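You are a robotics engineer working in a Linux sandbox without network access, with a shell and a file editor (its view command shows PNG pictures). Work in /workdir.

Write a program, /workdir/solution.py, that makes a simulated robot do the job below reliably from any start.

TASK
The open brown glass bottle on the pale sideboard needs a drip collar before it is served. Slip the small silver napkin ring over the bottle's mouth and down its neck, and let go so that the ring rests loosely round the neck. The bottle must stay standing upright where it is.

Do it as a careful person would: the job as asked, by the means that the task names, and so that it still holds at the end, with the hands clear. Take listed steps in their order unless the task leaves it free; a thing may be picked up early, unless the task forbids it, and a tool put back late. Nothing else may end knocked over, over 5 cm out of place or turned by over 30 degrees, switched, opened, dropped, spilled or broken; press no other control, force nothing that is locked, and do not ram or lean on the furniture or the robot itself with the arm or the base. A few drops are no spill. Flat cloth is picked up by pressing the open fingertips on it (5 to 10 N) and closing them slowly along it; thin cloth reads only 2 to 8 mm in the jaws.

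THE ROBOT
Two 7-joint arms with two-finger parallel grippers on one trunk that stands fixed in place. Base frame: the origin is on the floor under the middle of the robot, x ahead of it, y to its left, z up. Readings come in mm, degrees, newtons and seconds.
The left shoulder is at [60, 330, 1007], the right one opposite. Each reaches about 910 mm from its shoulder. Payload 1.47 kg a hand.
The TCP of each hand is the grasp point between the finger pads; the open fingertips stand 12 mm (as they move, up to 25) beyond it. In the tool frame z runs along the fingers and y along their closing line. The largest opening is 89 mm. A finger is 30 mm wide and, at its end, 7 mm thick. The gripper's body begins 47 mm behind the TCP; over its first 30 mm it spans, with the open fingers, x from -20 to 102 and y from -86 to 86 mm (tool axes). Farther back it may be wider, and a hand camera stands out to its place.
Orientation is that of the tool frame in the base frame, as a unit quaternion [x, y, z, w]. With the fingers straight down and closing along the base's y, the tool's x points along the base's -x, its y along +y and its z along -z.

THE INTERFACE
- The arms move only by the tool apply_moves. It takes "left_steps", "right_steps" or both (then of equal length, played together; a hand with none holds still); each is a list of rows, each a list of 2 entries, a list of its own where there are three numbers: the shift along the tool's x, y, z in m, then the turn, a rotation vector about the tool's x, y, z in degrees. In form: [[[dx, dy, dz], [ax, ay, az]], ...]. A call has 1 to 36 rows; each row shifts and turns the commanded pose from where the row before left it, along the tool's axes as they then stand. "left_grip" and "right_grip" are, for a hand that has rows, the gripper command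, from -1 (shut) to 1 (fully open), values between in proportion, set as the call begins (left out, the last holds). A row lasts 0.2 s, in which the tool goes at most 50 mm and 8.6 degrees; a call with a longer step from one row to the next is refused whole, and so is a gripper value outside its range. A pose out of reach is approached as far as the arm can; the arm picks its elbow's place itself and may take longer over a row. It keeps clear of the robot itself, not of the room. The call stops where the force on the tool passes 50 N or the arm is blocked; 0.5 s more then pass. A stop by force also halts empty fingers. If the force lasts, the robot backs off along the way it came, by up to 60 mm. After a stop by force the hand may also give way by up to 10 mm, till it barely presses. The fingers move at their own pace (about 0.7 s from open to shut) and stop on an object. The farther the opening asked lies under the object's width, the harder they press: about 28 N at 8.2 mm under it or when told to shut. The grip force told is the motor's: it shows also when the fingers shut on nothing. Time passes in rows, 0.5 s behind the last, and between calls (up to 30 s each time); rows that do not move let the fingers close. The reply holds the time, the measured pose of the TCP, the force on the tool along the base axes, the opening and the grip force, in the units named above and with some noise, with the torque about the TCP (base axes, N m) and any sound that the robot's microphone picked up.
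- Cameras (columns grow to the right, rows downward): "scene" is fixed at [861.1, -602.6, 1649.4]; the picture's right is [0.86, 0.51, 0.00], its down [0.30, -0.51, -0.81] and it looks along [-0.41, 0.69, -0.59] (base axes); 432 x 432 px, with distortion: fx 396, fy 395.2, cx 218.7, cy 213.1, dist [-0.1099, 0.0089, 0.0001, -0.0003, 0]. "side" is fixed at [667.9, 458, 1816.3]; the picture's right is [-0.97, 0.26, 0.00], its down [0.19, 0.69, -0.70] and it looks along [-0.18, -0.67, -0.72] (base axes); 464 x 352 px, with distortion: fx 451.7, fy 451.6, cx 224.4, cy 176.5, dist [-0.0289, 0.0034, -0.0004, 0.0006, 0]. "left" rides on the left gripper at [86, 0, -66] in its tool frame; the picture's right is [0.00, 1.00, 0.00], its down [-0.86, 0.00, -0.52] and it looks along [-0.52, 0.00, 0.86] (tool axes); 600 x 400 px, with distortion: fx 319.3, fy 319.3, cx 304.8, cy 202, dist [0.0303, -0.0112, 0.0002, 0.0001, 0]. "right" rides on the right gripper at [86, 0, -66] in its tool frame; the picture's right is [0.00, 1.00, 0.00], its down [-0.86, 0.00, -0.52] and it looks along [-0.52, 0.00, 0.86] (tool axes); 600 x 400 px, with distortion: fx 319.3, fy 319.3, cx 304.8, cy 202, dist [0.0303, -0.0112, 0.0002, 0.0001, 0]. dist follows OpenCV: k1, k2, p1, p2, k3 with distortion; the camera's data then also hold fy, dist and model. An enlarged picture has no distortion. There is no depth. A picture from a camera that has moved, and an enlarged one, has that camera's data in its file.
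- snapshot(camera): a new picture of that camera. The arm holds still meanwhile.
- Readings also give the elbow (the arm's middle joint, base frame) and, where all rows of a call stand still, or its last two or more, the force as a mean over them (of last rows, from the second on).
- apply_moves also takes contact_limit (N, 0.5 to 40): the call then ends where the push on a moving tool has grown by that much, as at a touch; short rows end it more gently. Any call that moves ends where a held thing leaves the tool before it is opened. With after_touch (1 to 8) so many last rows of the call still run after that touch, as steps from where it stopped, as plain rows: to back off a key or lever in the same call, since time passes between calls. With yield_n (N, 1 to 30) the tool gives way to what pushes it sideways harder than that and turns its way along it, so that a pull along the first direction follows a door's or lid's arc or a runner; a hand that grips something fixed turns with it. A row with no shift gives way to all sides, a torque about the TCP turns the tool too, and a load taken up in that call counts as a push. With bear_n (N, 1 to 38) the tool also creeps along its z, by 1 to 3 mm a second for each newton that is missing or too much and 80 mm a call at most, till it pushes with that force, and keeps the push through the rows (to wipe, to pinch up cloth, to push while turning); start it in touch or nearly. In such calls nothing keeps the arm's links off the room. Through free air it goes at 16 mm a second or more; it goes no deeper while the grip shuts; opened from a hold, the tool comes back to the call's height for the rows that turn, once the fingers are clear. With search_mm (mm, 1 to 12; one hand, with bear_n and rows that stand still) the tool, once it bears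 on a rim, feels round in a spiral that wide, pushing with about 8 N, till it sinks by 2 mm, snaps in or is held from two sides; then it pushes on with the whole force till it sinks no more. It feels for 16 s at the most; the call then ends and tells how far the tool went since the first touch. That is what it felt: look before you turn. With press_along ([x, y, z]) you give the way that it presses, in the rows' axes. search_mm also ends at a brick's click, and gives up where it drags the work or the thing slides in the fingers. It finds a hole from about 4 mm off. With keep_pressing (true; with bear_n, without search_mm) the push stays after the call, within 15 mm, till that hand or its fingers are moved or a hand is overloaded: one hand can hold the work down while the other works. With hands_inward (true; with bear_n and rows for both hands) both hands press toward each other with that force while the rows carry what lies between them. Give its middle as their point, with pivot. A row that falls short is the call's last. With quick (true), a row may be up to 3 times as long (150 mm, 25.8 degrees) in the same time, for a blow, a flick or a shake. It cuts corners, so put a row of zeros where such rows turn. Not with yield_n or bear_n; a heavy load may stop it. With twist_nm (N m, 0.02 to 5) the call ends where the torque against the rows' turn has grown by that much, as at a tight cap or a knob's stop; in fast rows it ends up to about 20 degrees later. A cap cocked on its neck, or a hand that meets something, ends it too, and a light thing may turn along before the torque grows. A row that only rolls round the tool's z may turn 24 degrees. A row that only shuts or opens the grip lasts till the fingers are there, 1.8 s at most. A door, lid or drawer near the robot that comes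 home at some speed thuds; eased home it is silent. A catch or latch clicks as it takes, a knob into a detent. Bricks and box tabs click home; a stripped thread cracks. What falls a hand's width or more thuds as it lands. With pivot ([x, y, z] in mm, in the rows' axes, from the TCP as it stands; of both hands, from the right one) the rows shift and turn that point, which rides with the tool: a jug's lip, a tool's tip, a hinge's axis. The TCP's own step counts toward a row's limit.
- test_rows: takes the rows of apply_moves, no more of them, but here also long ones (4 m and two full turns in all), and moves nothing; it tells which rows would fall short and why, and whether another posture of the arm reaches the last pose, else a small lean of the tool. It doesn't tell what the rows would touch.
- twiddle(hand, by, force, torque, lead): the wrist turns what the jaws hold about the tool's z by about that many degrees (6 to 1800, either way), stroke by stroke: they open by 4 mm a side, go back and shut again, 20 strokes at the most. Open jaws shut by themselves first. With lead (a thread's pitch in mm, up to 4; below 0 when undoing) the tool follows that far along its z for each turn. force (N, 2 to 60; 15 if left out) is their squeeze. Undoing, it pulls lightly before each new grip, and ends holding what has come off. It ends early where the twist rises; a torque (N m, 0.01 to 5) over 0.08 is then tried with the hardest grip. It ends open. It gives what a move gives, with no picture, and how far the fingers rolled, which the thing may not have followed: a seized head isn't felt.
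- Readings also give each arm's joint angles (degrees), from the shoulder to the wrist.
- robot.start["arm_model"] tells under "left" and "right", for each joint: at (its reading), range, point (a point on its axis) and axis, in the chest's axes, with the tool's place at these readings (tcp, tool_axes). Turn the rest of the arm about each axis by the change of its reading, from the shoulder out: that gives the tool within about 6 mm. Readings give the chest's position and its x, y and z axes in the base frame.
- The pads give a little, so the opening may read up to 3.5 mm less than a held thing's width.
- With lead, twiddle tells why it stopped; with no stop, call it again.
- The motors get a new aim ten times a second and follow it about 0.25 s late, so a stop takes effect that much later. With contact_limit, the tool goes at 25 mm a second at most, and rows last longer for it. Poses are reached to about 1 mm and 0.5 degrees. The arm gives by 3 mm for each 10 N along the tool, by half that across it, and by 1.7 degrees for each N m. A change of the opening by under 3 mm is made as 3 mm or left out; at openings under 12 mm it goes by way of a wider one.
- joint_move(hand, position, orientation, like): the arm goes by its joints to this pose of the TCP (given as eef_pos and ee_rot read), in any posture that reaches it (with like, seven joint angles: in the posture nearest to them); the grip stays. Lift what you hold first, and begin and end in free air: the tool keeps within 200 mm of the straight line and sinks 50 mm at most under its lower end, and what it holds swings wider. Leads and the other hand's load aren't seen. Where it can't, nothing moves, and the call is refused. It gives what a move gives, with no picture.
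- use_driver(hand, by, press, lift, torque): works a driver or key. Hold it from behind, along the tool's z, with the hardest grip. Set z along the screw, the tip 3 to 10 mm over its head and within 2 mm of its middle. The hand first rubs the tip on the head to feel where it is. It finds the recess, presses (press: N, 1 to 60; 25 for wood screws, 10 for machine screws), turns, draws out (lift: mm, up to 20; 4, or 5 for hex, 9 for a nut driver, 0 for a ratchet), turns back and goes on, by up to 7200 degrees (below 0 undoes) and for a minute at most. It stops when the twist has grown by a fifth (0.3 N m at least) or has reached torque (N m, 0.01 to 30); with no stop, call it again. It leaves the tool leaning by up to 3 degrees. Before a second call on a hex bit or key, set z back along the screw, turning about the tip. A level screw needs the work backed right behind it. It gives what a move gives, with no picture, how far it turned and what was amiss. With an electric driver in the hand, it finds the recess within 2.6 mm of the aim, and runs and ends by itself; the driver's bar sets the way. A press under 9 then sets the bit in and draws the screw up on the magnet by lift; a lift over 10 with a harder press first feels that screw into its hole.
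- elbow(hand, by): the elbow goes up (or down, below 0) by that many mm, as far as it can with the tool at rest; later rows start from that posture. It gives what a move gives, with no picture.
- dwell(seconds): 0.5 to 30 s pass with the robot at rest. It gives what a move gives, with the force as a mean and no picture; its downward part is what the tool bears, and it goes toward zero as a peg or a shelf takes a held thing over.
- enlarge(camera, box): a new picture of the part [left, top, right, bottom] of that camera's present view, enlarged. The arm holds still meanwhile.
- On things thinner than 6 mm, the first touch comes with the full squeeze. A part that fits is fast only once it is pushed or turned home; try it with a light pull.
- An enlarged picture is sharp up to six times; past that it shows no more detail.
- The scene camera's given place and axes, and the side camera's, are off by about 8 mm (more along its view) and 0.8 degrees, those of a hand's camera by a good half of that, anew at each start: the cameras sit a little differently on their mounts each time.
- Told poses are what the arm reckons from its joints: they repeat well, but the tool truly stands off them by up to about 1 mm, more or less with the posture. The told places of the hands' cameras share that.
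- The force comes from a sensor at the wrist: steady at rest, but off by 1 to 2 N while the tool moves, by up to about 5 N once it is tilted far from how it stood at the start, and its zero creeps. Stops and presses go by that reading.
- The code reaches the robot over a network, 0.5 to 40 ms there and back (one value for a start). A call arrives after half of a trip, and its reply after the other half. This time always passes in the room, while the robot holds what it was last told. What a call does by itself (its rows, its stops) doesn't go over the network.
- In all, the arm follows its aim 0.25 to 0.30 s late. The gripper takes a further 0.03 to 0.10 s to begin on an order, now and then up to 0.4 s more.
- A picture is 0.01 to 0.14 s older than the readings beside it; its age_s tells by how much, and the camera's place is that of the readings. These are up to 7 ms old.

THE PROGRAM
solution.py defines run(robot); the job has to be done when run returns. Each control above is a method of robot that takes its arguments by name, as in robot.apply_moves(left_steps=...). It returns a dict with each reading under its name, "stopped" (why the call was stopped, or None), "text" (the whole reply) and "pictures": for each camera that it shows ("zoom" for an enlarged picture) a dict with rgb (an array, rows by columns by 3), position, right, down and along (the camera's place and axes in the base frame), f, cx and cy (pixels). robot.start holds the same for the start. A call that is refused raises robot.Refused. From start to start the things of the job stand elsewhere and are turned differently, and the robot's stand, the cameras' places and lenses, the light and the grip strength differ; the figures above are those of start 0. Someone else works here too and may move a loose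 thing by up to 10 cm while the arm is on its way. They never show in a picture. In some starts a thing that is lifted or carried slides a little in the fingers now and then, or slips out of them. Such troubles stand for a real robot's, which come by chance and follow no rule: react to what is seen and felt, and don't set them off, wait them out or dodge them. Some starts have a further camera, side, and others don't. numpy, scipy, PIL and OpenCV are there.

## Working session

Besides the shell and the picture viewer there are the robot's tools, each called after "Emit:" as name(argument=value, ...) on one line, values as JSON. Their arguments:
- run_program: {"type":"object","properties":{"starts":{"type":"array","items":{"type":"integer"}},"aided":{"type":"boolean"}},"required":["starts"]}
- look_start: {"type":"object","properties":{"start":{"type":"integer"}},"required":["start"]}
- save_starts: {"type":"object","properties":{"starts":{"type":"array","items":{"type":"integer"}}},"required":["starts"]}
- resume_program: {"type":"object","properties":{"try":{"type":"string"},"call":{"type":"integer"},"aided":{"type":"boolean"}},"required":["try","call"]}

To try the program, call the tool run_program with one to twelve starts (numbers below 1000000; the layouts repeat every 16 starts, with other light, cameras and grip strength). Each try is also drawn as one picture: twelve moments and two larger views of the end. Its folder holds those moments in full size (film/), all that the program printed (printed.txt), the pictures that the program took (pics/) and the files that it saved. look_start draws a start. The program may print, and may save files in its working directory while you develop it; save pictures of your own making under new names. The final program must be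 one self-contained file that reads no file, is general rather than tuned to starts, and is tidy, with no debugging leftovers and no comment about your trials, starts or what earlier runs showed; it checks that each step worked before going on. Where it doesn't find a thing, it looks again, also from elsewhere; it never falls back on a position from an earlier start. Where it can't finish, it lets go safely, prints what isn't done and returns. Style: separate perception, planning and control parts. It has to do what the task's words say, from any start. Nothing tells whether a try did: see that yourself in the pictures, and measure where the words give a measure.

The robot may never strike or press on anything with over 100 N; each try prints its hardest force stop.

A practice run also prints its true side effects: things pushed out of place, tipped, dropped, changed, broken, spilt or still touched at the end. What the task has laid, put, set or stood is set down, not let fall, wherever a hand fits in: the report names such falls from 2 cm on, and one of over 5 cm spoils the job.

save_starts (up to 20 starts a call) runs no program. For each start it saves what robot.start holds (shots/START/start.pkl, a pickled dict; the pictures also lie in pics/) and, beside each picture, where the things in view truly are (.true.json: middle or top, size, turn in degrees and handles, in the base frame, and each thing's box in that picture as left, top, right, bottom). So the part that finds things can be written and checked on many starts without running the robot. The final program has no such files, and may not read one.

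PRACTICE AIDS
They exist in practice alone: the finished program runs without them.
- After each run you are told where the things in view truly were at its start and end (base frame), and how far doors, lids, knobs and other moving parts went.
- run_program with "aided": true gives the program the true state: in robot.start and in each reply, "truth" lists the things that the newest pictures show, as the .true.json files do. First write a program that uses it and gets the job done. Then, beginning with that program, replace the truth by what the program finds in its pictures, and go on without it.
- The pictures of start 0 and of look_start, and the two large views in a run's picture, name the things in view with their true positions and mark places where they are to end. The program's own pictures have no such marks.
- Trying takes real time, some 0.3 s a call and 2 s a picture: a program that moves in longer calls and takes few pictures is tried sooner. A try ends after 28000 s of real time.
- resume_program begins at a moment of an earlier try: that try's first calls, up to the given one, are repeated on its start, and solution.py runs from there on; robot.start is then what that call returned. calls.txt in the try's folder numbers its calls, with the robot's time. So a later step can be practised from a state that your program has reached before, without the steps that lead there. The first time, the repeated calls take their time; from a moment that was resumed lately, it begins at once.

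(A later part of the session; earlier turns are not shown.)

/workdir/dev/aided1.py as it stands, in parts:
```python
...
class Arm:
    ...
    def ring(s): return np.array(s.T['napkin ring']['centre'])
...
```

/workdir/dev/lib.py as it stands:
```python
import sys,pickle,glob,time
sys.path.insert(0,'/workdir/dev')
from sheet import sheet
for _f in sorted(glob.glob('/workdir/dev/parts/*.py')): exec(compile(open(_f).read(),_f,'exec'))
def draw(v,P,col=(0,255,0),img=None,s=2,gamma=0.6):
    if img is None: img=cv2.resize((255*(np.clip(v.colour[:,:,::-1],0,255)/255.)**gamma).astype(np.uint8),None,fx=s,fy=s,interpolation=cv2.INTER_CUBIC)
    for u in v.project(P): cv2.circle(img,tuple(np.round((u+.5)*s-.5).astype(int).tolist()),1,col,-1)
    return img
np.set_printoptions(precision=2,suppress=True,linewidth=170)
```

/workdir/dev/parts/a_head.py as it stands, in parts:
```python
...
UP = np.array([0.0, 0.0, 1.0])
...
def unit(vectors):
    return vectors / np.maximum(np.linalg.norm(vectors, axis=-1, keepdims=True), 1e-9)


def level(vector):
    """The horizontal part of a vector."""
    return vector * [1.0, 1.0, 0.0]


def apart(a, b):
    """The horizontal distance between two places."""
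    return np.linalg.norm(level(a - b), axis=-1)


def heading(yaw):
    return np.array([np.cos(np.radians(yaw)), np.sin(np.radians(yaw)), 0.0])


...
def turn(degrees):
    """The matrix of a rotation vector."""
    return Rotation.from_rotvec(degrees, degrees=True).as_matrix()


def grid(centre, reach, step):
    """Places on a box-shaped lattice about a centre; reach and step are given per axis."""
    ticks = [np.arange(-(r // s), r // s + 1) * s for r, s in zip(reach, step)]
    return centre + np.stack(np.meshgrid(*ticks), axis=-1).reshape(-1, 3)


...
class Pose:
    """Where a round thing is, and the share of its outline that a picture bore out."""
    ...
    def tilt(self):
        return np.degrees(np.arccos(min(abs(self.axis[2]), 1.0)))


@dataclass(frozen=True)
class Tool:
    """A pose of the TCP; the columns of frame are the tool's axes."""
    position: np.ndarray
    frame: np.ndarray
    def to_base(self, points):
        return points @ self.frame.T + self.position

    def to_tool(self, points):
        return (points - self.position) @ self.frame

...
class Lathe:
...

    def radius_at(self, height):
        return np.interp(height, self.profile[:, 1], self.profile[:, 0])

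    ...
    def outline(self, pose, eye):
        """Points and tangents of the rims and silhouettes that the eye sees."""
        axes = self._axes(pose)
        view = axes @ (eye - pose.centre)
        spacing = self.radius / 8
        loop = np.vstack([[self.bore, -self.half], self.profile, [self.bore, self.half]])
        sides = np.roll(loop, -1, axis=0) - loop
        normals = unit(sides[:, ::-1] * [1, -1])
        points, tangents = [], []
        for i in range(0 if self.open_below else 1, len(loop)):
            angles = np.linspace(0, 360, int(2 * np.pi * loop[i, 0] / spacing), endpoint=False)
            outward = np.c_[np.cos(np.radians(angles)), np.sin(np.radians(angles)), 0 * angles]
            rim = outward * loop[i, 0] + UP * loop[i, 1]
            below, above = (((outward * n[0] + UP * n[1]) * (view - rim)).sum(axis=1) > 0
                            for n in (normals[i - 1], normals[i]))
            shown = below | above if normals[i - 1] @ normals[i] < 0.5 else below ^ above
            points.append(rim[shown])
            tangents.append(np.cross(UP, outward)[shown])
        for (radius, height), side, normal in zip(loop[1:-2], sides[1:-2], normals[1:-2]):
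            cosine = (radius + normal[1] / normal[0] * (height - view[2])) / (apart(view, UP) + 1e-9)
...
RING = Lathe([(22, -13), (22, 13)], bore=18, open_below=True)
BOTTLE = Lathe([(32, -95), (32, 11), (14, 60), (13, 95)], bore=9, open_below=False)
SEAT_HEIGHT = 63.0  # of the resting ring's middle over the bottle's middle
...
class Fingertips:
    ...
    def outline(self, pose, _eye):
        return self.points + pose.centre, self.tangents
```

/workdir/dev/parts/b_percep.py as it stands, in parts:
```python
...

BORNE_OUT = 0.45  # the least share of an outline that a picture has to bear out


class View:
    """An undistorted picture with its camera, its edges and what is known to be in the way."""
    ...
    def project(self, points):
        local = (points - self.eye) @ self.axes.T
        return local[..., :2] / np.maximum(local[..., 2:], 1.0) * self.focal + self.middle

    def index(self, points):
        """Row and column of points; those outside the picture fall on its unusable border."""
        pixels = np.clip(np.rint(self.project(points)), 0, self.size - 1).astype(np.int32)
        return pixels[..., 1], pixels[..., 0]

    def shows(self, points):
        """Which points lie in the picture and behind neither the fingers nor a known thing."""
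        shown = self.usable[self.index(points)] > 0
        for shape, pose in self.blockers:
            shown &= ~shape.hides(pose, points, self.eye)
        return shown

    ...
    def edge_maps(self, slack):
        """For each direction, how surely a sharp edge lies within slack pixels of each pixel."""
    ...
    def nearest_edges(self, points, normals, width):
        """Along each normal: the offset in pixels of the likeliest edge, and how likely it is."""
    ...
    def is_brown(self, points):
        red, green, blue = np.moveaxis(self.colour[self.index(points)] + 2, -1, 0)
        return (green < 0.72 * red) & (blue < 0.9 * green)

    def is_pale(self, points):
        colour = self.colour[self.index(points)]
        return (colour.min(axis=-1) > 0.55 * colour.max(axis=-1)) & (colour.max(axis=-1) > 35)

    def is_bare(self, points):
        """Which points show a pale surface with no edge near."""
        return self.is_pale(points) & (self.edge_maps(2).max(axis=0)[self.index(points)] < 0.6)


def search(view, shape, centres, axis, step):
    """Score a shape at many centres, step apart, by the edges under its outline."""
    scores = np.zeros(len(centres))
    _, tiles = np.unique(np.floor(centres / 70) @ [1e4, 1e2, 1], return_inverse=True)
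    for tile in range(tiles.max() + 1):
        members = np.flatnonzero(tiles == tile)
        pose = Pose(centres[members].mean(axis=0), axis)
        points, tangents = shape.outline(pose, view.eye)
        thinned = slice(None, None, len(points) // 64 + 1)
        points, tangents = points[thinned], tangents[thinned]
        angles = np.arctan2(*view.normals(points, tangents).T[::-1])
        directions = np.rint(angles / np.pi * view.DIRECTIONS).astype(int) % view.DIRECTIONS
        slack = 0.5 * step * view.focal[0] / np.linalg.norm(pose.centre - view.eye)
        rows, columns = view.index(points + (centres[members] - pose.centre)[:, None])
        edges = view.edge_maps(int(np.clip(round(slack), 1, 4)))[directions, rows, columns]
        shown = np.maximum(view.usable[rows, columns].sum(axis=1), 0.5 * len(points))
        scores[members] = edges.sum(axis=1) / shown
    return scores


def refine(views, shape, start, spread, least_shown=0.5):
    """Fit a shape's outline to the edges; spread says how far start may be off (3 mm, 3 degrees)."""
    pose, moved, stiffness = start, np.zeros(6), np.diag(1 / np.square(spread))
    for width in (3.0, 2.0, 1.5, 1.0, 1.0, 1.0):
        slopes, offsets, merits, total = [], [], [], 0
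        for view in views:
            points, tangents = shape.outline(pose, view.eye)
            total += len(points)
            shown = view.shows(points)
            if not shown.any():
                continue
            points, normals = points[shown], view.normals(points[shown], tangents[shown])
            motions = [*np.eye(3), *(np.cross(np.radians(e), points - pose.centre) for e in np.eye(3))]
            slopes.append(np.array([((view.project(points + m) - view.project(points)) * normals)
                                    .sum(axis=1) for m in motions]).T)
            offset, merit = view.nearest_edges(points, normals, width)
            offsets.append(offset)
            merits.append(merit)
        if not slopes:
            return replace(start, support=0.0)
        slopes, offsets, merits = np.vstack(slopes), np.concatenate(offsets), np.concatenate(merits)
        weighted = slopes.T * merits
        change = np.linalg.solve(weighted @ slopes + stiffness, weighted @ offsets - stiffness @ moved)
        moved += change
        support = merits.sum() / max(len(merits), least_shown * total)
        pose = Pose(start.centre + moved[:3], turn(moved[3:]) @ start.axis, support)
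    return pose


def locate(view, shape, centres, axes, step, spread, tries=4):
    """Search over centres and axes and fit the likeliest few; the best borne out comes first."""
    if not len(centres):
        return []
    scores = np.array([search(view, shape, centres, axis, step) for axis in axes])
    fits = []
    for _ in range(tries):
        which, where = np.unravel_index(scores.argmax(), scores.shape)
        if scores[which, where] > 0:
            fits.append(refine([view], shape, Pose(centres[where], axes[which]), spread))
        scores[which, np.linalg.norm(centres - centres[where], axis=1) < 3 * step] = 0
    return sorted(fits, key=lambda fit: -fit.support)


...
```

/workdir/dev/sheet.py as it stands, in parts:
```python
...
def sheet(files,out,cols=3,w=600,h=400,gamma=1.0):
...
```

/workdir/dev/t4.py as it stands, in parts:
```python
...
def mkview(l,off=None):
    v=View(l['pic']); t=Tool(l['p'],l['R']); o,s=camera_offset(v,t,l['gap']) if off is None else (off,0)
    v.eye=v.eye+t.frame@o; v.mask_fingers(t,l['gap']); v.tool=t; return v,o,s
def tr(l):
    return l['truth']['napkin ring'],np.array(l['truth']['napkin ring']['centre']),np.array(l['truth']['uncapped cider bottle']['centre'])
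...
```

View /tmp/s.png

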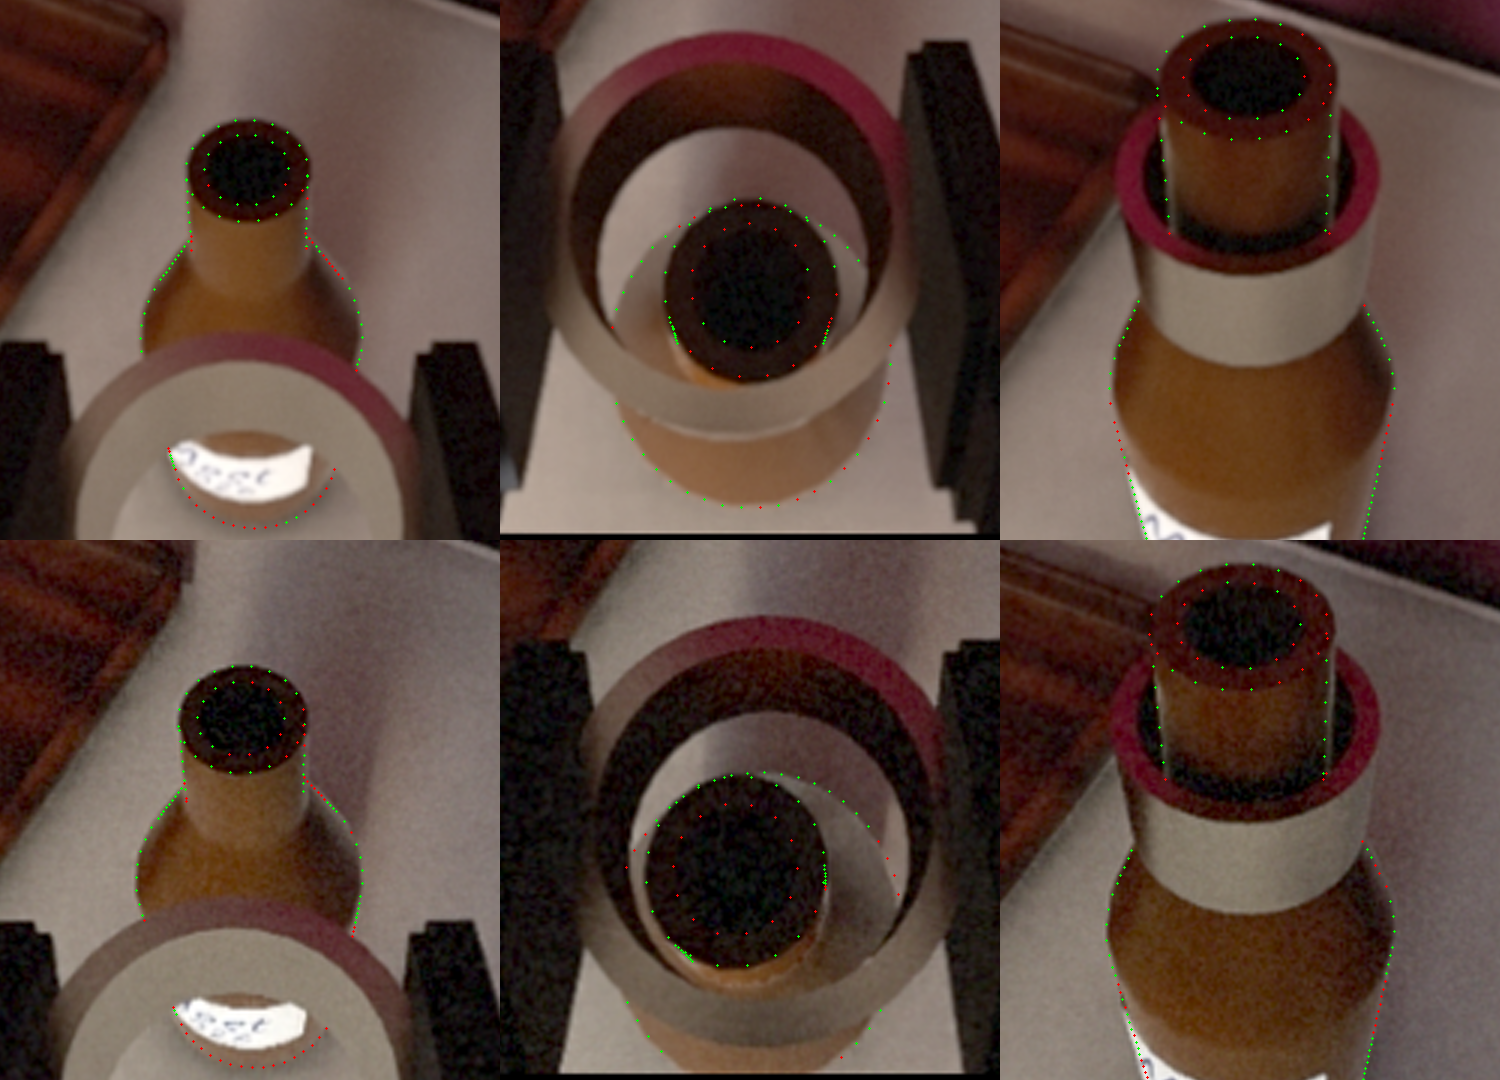

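```bash
cd /workdir; python3 - <<'E'
p='dev/parts/a_head.py'; s=open(p).read()
s=s.replace('''            angles = np.linspace(0, 360, int(2 * np.pi * loop[i, 0] / spacing), endpoint=False)
''','''            count = 48 if loop[i, 0] > self.bore else int(48 * self.bore / self.radius)
            angles = np.linspace(0, 360, count, endpoint=False)
''')
s=s.replace('''        return np.degrees(np.arccos(min(abs(self.axis[2]), 1.0)))
''','''        return np.degrees(np.arccos(min(abs(self.axis[2]), 1.0)))

    def carried(self, start, end):
        """Where the thing is once the hand that holds it has gone from one pose to another."""
        return Pose(end.to_base(start.to_tool(self.centre)), end.frame @ start.frame.T @ self.axis,
                    self.support)
''')
s=s.replace('''    def radius_at(self, height):''','''    def foot(self, pose):
        """The height of the lowest point."""
        tilt = np.radians(pose.tilt)
        return pose.centre[2] - self.half * np.cos(tilt) - self.radius * np.sin(tilt)

    def radius_at(self, height):''')
open(p,'w').write(s)
p='dev/parts/b_percep.py'; s=open(p).read()
s=s.replace("BORNE_OUT = 0.45  # the least share of an outline that a picture has to bear out\n","""# The least share of an outline that a picture has to bear out; glass shows fewer edges than metal.
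BOTTLE_SUPPORT, RING_SUPPORT = 0.38, 0.55
""")
s=s.replace('''        """Which points show a pale surface with no edge near."""
        return self.is_pale(points) & (self.edge_maps(2).max(axis=0)[self.index(points)] < 0.6)
''','''        """Which points show a pale surface with no edge near."""
        return self.is_pale(points) & (self.edge_maps(2).max(axis=0)[self.index(points)] < 0.6)

    def is_dark(self, points):
        return self.colour[self.index(points)].mean(axis=-1) < 0.35 * np.quantile(self.colour, 0.8)
''')
open(p,'w').write(s)
E
cat > dev/parts/c_find.py <<'E'


def upright(shift, height):
    """The spread of a fit that keeps a thing's axis as it is."""
    return shift, shift, height, 1e-3, 1e-3, 1e-3


def round_about(places, radius):
    """A level circle of points about each place."""
    return places[..., None, :] + np.array([radius * heading(yaw) for yaw in range(0, 360, 20)])


def bareness(views, places, radius):
    """The least share of bare top that any of the views sees on a circle round each place."""
    points = round_about(places, radius)
    return np.min([np.where(view.usable[view.index(points)], view.is_bare(points), 0.5).mean(axis=-1)
                   for view in views], axis=0)


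def by_agreement(fits_by_view, within):
    """Distinct things that the views show, each at its mean place, those best agreed on first."""
    groups = [[near[0] for near in ([fit for fit in others
                                     if np.linalg.norm(fit.centre - one.centre) < within]
                                    for others in fits_by_view) if near]
              for fits in fits_by_view for one in fits]
    things = []
    for group in sorted(groups, key=lambda fits: -sum(fit.support ** 2 for fit in fits)):
        centre = np.mean([fit.centre for fit in group], axis=0)
        if all(np.linalg.norm(centre - thing.centre) > within for thing in things):
            things.append(replace(max(group, key=lambda fit: fit.support), centre=centre))
    return things


def survey_bottle(views):
    """The brown bottle standing on a pale top within the robot's reach, or None."""
    reachable = grid(np.array([700.0, 0.0, 1050.0]), (350, 600, 300), (8, 8, 20))
    heights = np.linspace(-10, 85, 6)[:, None]
    fits_by_view = []
    for view in views:
        aside = unit(np.cross(view.axes[2], UP)) * BOTTLE.radius_at(heights)
        body = np.vstack([UP * heights + share * aside for share in (-0.6, 0, 0.6)])
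        centres = reachable[view.shows(reachable)]
        centres = centres[view.is_brown(centres[:, None] + body).mean(axis=1) > 0.4]
        centres = centres[view.is_pale(round_about(centres - BOTTLE.half * UP, 55)).mean(axis=1) > 0.3]
        fits = locate(view, BOTTLE, centres, [UP], 8, upright(20, 20), tries=8, least_shown=0.8)
        fits_by_view.append([fit for fit in fits if fit.support > BOTTLE_SUPPORT + 0.1
                             and view.is_brown(fit.centre + body).mean() > 0.4])
    return next(iter(by_agreement(fits_by_view, 30)), None)


def track_bottle(view, bottle, reach):
    """The upright bottle within reach mm of where it was, with its dark mouth in view, or None."""
    step = 2 if reach < 30 else 3
    centres = grid(bottle.centre, (reach, reach, 0), (step, step, 1))
    centres = centres[view.is_dark(centres + BOTTLE.half * UP) & view.shows(centres + 96 * UP)]
    fits = locate(view, BOTTLE, centres, [UP], step, upright(5, 1.5), least_shown=0.4)
    return fits[0] if fits and fits[0].support > BOTTLE_SUPPORT else None


def ring_fits(view, places, step, height_spread, **options):
    """The rings that a view shows standing or lying on these places of a top, the best first."""
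    fits = locate(view, RING, places + RING.half * UP, [UP], step, upright(5, height_spread),
                  **options)
    fits += locate(view, RING, places + RING.radius * UP, [heading(a) for a in range(0, 180, 15)],
                   step, (5, 5, height_spread, 1e-3, 1e-3, 10), **options)
    return sorted(fits, key=lambda fit: -fit.support)


def survey_ring(views, other_views, bottle, on_bare_top):
    """Where the ring may be on the bottle's top, the likeliest place first."""
    places = grid(bottle.centre - BOTTLE.half * UP, (350, 450, 0), (3, 3, 1))
    places = places[apart(places, bottle.centre) > BOTTLE.radius]
    if on_bare_top:
        places = places[bareness(views + other_views, places, 45) > 0.35]
    fits_by_view = []
    for view in views:
        fits = ring_fits(view, places[view.shows(places + RING.half * UP)], 3, 3, tries=10,
                         least_shown=0.9)
        fits_by_view.append([fit for fit in fits if fit.support > RING_SUPPORT - 0.15])
    return by_agreement(fits_by_view, 22)


def track_ring(view, ring, reach):
    """The ring on the top within reach mm of where it was, standing or lying, or None."""
    places = grid(level(ring.centre) + RING.foot(ring) * UP, (reach, reach, 0), (2, 2, 1))
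    fits = ring_fits(view, places, 2, 4, least_shown=0.6)
    return fits[0] if fits and fits[0].support > RING_SUPPORT else None


def held_ring(view, expected):
    """The ring between the fingers, where it may have slid and turned, or None."""
    across = view.tool.frame[:, 1]
    centres = view.tool.to_base(grid(view.tool.to_tool(expected.centre) * [1, 0, 1], (14, 2, 14),
                                     (2, 2, 2)))
    axis = unit(expected.axis - across * (expected.axis @ across))
    axes = [turn(across * angle) @ axis for angle in range(-40, 41, 10)]
    fits = locate(view, RING, centres, axes, 2, (3, 3, 3, 6, 6, 6))
    return fits[0] if fits and fits[0].support > RING_SUPPORT else None


def seated_ring(view, bottle):
    """The ring resting round the bottle's neck, or None."""
    seat = bottle.centre + SEAT_HEIGHT * UP
    fits = locate(view, RING, grid(seat, (6, 6, 6), (2, 2, 2)), [UP], 2, (3, 3, 3, 5, 5, 5))
    fits = [fit for fit in fits if apart(fit.centre, seat) < 8 and abs(fit.centre[2] - seat[2]) < 10]
    return fits[0] if fits and fits[0].support > RING_SUPPORT else None


def free_places(views, bottle, near):
    """Places on the top about a given one with bare top all round them."""
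    places = grid(level(near) + BOTTLE.foot(bottle) * UP, (150, 150, 0), (15, 15, 1))
    bare = np.min([bareness(views, places, radius) for radius in (20, 40, 60)], axis=0)
    return places[bare > 0.85]


def clutter(views, bottle):
    """Points over the top where another tall thing may stand: no view sees the top through them."""
    points = grid(bottle.centre + 10 * UP, (250, 400, 35), (15, 15, 35))
    hidden = np.all([view.shows(points) & ~view.is_pale(points) for view in views], axis=0)
    return points[hidden & (apart(points, bottle.centre) > 3 * BOTTLE.radius)]
E
python3 - <<'E'
p='/workdir/dev/parts/b_percep.py'; s=open(p).read()
s=s.replace("def search(view, shape, centres, axis, step):","def search(view, shape, centres, axis, step, least_shown):")
s=s.replace("sum(axis=1), 0.5 * len(points))","sum(axis=1), least_shown * len(points))")
s=s.replace("def locate(view, shape, centres, axes, step, spread, tries=4):","def locate(view, shape, centres, axes, step, spread, tries=4, least_shown=0.5):")
s=s.replace("search(view, shape, centres, axis, step) for axis","search(view, shape, centres, axis, step, least_shown) for axis")
s=s.replace("fits.append(refine([view], shape, Pose(centres[where], axes[which]), spread))","fits.append(refine(view, shape, Pose(centres[where], axes[which]), spread, least_shown))")
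a=s.index("def refine("); b=s.index("def locate(")
s=s[:a]+'''def refine(view, shape, start, spread, least_shown):
    """Fit a shape's outline to the edges; spread says how far start may be off (3 mm, 3 degrees)."""
    pose, moved, stiffness = start, np.zeros(6), np.diag(1 / np.square(spread))
    for width in (3.0, 2.0, 1.5, 1.0, 1.0, 1.0):
        points, tangents = shape.outline(pose, view.eye)
        shown = view.shows(points)
        if not shown.any():
            return replace(start, support=0.0)
        points, normals = points[shown], view.normals(points[shown], tangents[shown])
        motions = [*np.eye(3), *(np.cross(np.radians(e), points - pose.centre) for e in np.eye(3))]
        slopes = np.array([((view.project(points + motion) - view.project(points)) * normals).sum(1)
                           for motion in motions])
        offsets, merits = view.nearest_edges(points, normals, width)
        moved += np.linalg.solve((slopes * merits) @ slopes.T + stiffness,
                                 (slopes * merits) @ offsets - stiffness @ moved)
        support = merits.sum() / max(len(merits), least_shown * len(shown))
        pose = Pose(start.centre + moved[:3], turn(moved[3:]) @ start.axis, support)
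    return pose


'''+s[b:]
open(p,'w').write(s)
E
cat > dev/t6.py <<'E'
exec(open('/workdir/dev/t4.py').read().split("if __name__")[0])
ims=[]
for st in (7,13,15,21,22):
    L=pickle.load(open(f'runs/006_start{st}/log.pkl','rb')); V=[]
    for l in L:
        if l['tag']=='lookout' and l['cam']!='scene': v,o,s=mkview(l); V.append(v)
        if l['tag']=='lookout' and l['cam']=='scene': S=View(l['pic'])
    _,r,b=tr(l); t0=time.time()
    B=survey_bottle(V); print(st,'bottle',B.centre-b,round(B.support,2),round(time.time()-t0,1))
    for v in V+[S]: v.blockers=[(BOTTLE,B)]
    for bare in (1,0):
        t0=time.time(); F=survey_ring(V,[S],B,bare)
        print('    R',round(time.time()-t0,1),*[f'{np.round(f.centre-r)[:2]} {f.tilt:.0f} {f.support:.2f} |' for f in F[:5]])
    im=np.full((450,450,3),255,np.uint8); px=lambda p:(int(225-(p[1]-b[1])/2),int(225-(p[0]-b[0])/2))
    for p in free_places(V+[S],B,r): cv2.circle(im,px(p),2,(0,200,0),-1)
    for p in clutter(V+[S],B): cv2.circle(im,px(p),int((p[2]-1050)/30),(0,0,255),1)
    cv2.circle(im,px(b),16,(0,60,120),-1); cv2.circle(im,px(r),11,(0,0,0),2); cv2.circle(im,px(b+[50,270,0]),20,(0,120,0),2); cv2.line(im,px(r+[-115,-400,0]),px(r+[-115,600,0]),(0,0,0)); ims.append(im)
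sheet(ims,'/tmp/s.png',3,450,450)
E
python3 dev/t6.py
```

```text
7 bottle [ 6.19 -3.84 -3.44] 0.7 3.1
    R 4.4 [ 2. -5.] 0 0.78 | [ 64. 210.] 90 0.51 |
    R 7.4 [ 2. -5.] 0 0.78 | [-129.  258.] 90 0.74 | [-132.  140.] 90 0.74 | [193. 310.] 90 0.53 | [255. 576.] 90 0.44 |
13 bottle [ 6.08  3.62 -2.75] 0.67 2.6
    R 5.2 [2. 3.] 0 0.60 | [117.  46.] 90 0.45 |
    R 8.3 [2. 3.] 0 0.59 | [-191.  307.] 90 0.80 | [-195.  284.] 90 0.77 | [-189.  171.] 90 0.69 | [-216.   91.] 90 0.59 |
15 bottle [ 6.62  2.72 -3.57] 0.7 2.7
    R 5.2 [ 5. -1.] 0 0.61 | [-149. -208.] 90 0.59 | [95. 63.] 90 0.51 | [  12. -151.] 90 0.42 |
    R 8.1 [ 5. -1.] 0 0.61 | [-170.   38.] 90 0.79 | [-162.  111.] 90 0.73 | [-166.  -57.] 90 0.66 | [ 77. 261.] 90 0.65 |
21 bottle [ 8.06  0.81 -3.94] 0.7 2.9
    R 5.1 [-182.  426.] 90 0.74 | [ 6. -2.] 0 0.63 | [-193.  392.] 90 0.61 | [-146.  437.] 90 0.71 | [120.  54.] 90 0.53 |
    R 9.5 [ 5. -1.] 0 0.63 | [-199.  228.] 90 0.80 | [-190.   -4.] 90 0.72 | [-272.    5.] 90 0.72 | [-223.  131.] 90 0.71 |
22 bottle [ 8.01  0.7  -5.19] 0.72 3.6
    R 5.1 [ 4. -1.] 0 0.66 | [85. 51.] 90 0.44 |
    R 9.5 [ 4. -1.] 0 0.66 | [-221.  239.] 90 0.78 | [-265.   33.] 90 0.77 | [-233.  289.] 90 0.73 | [-179.    3.] 90 0.72 |
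```

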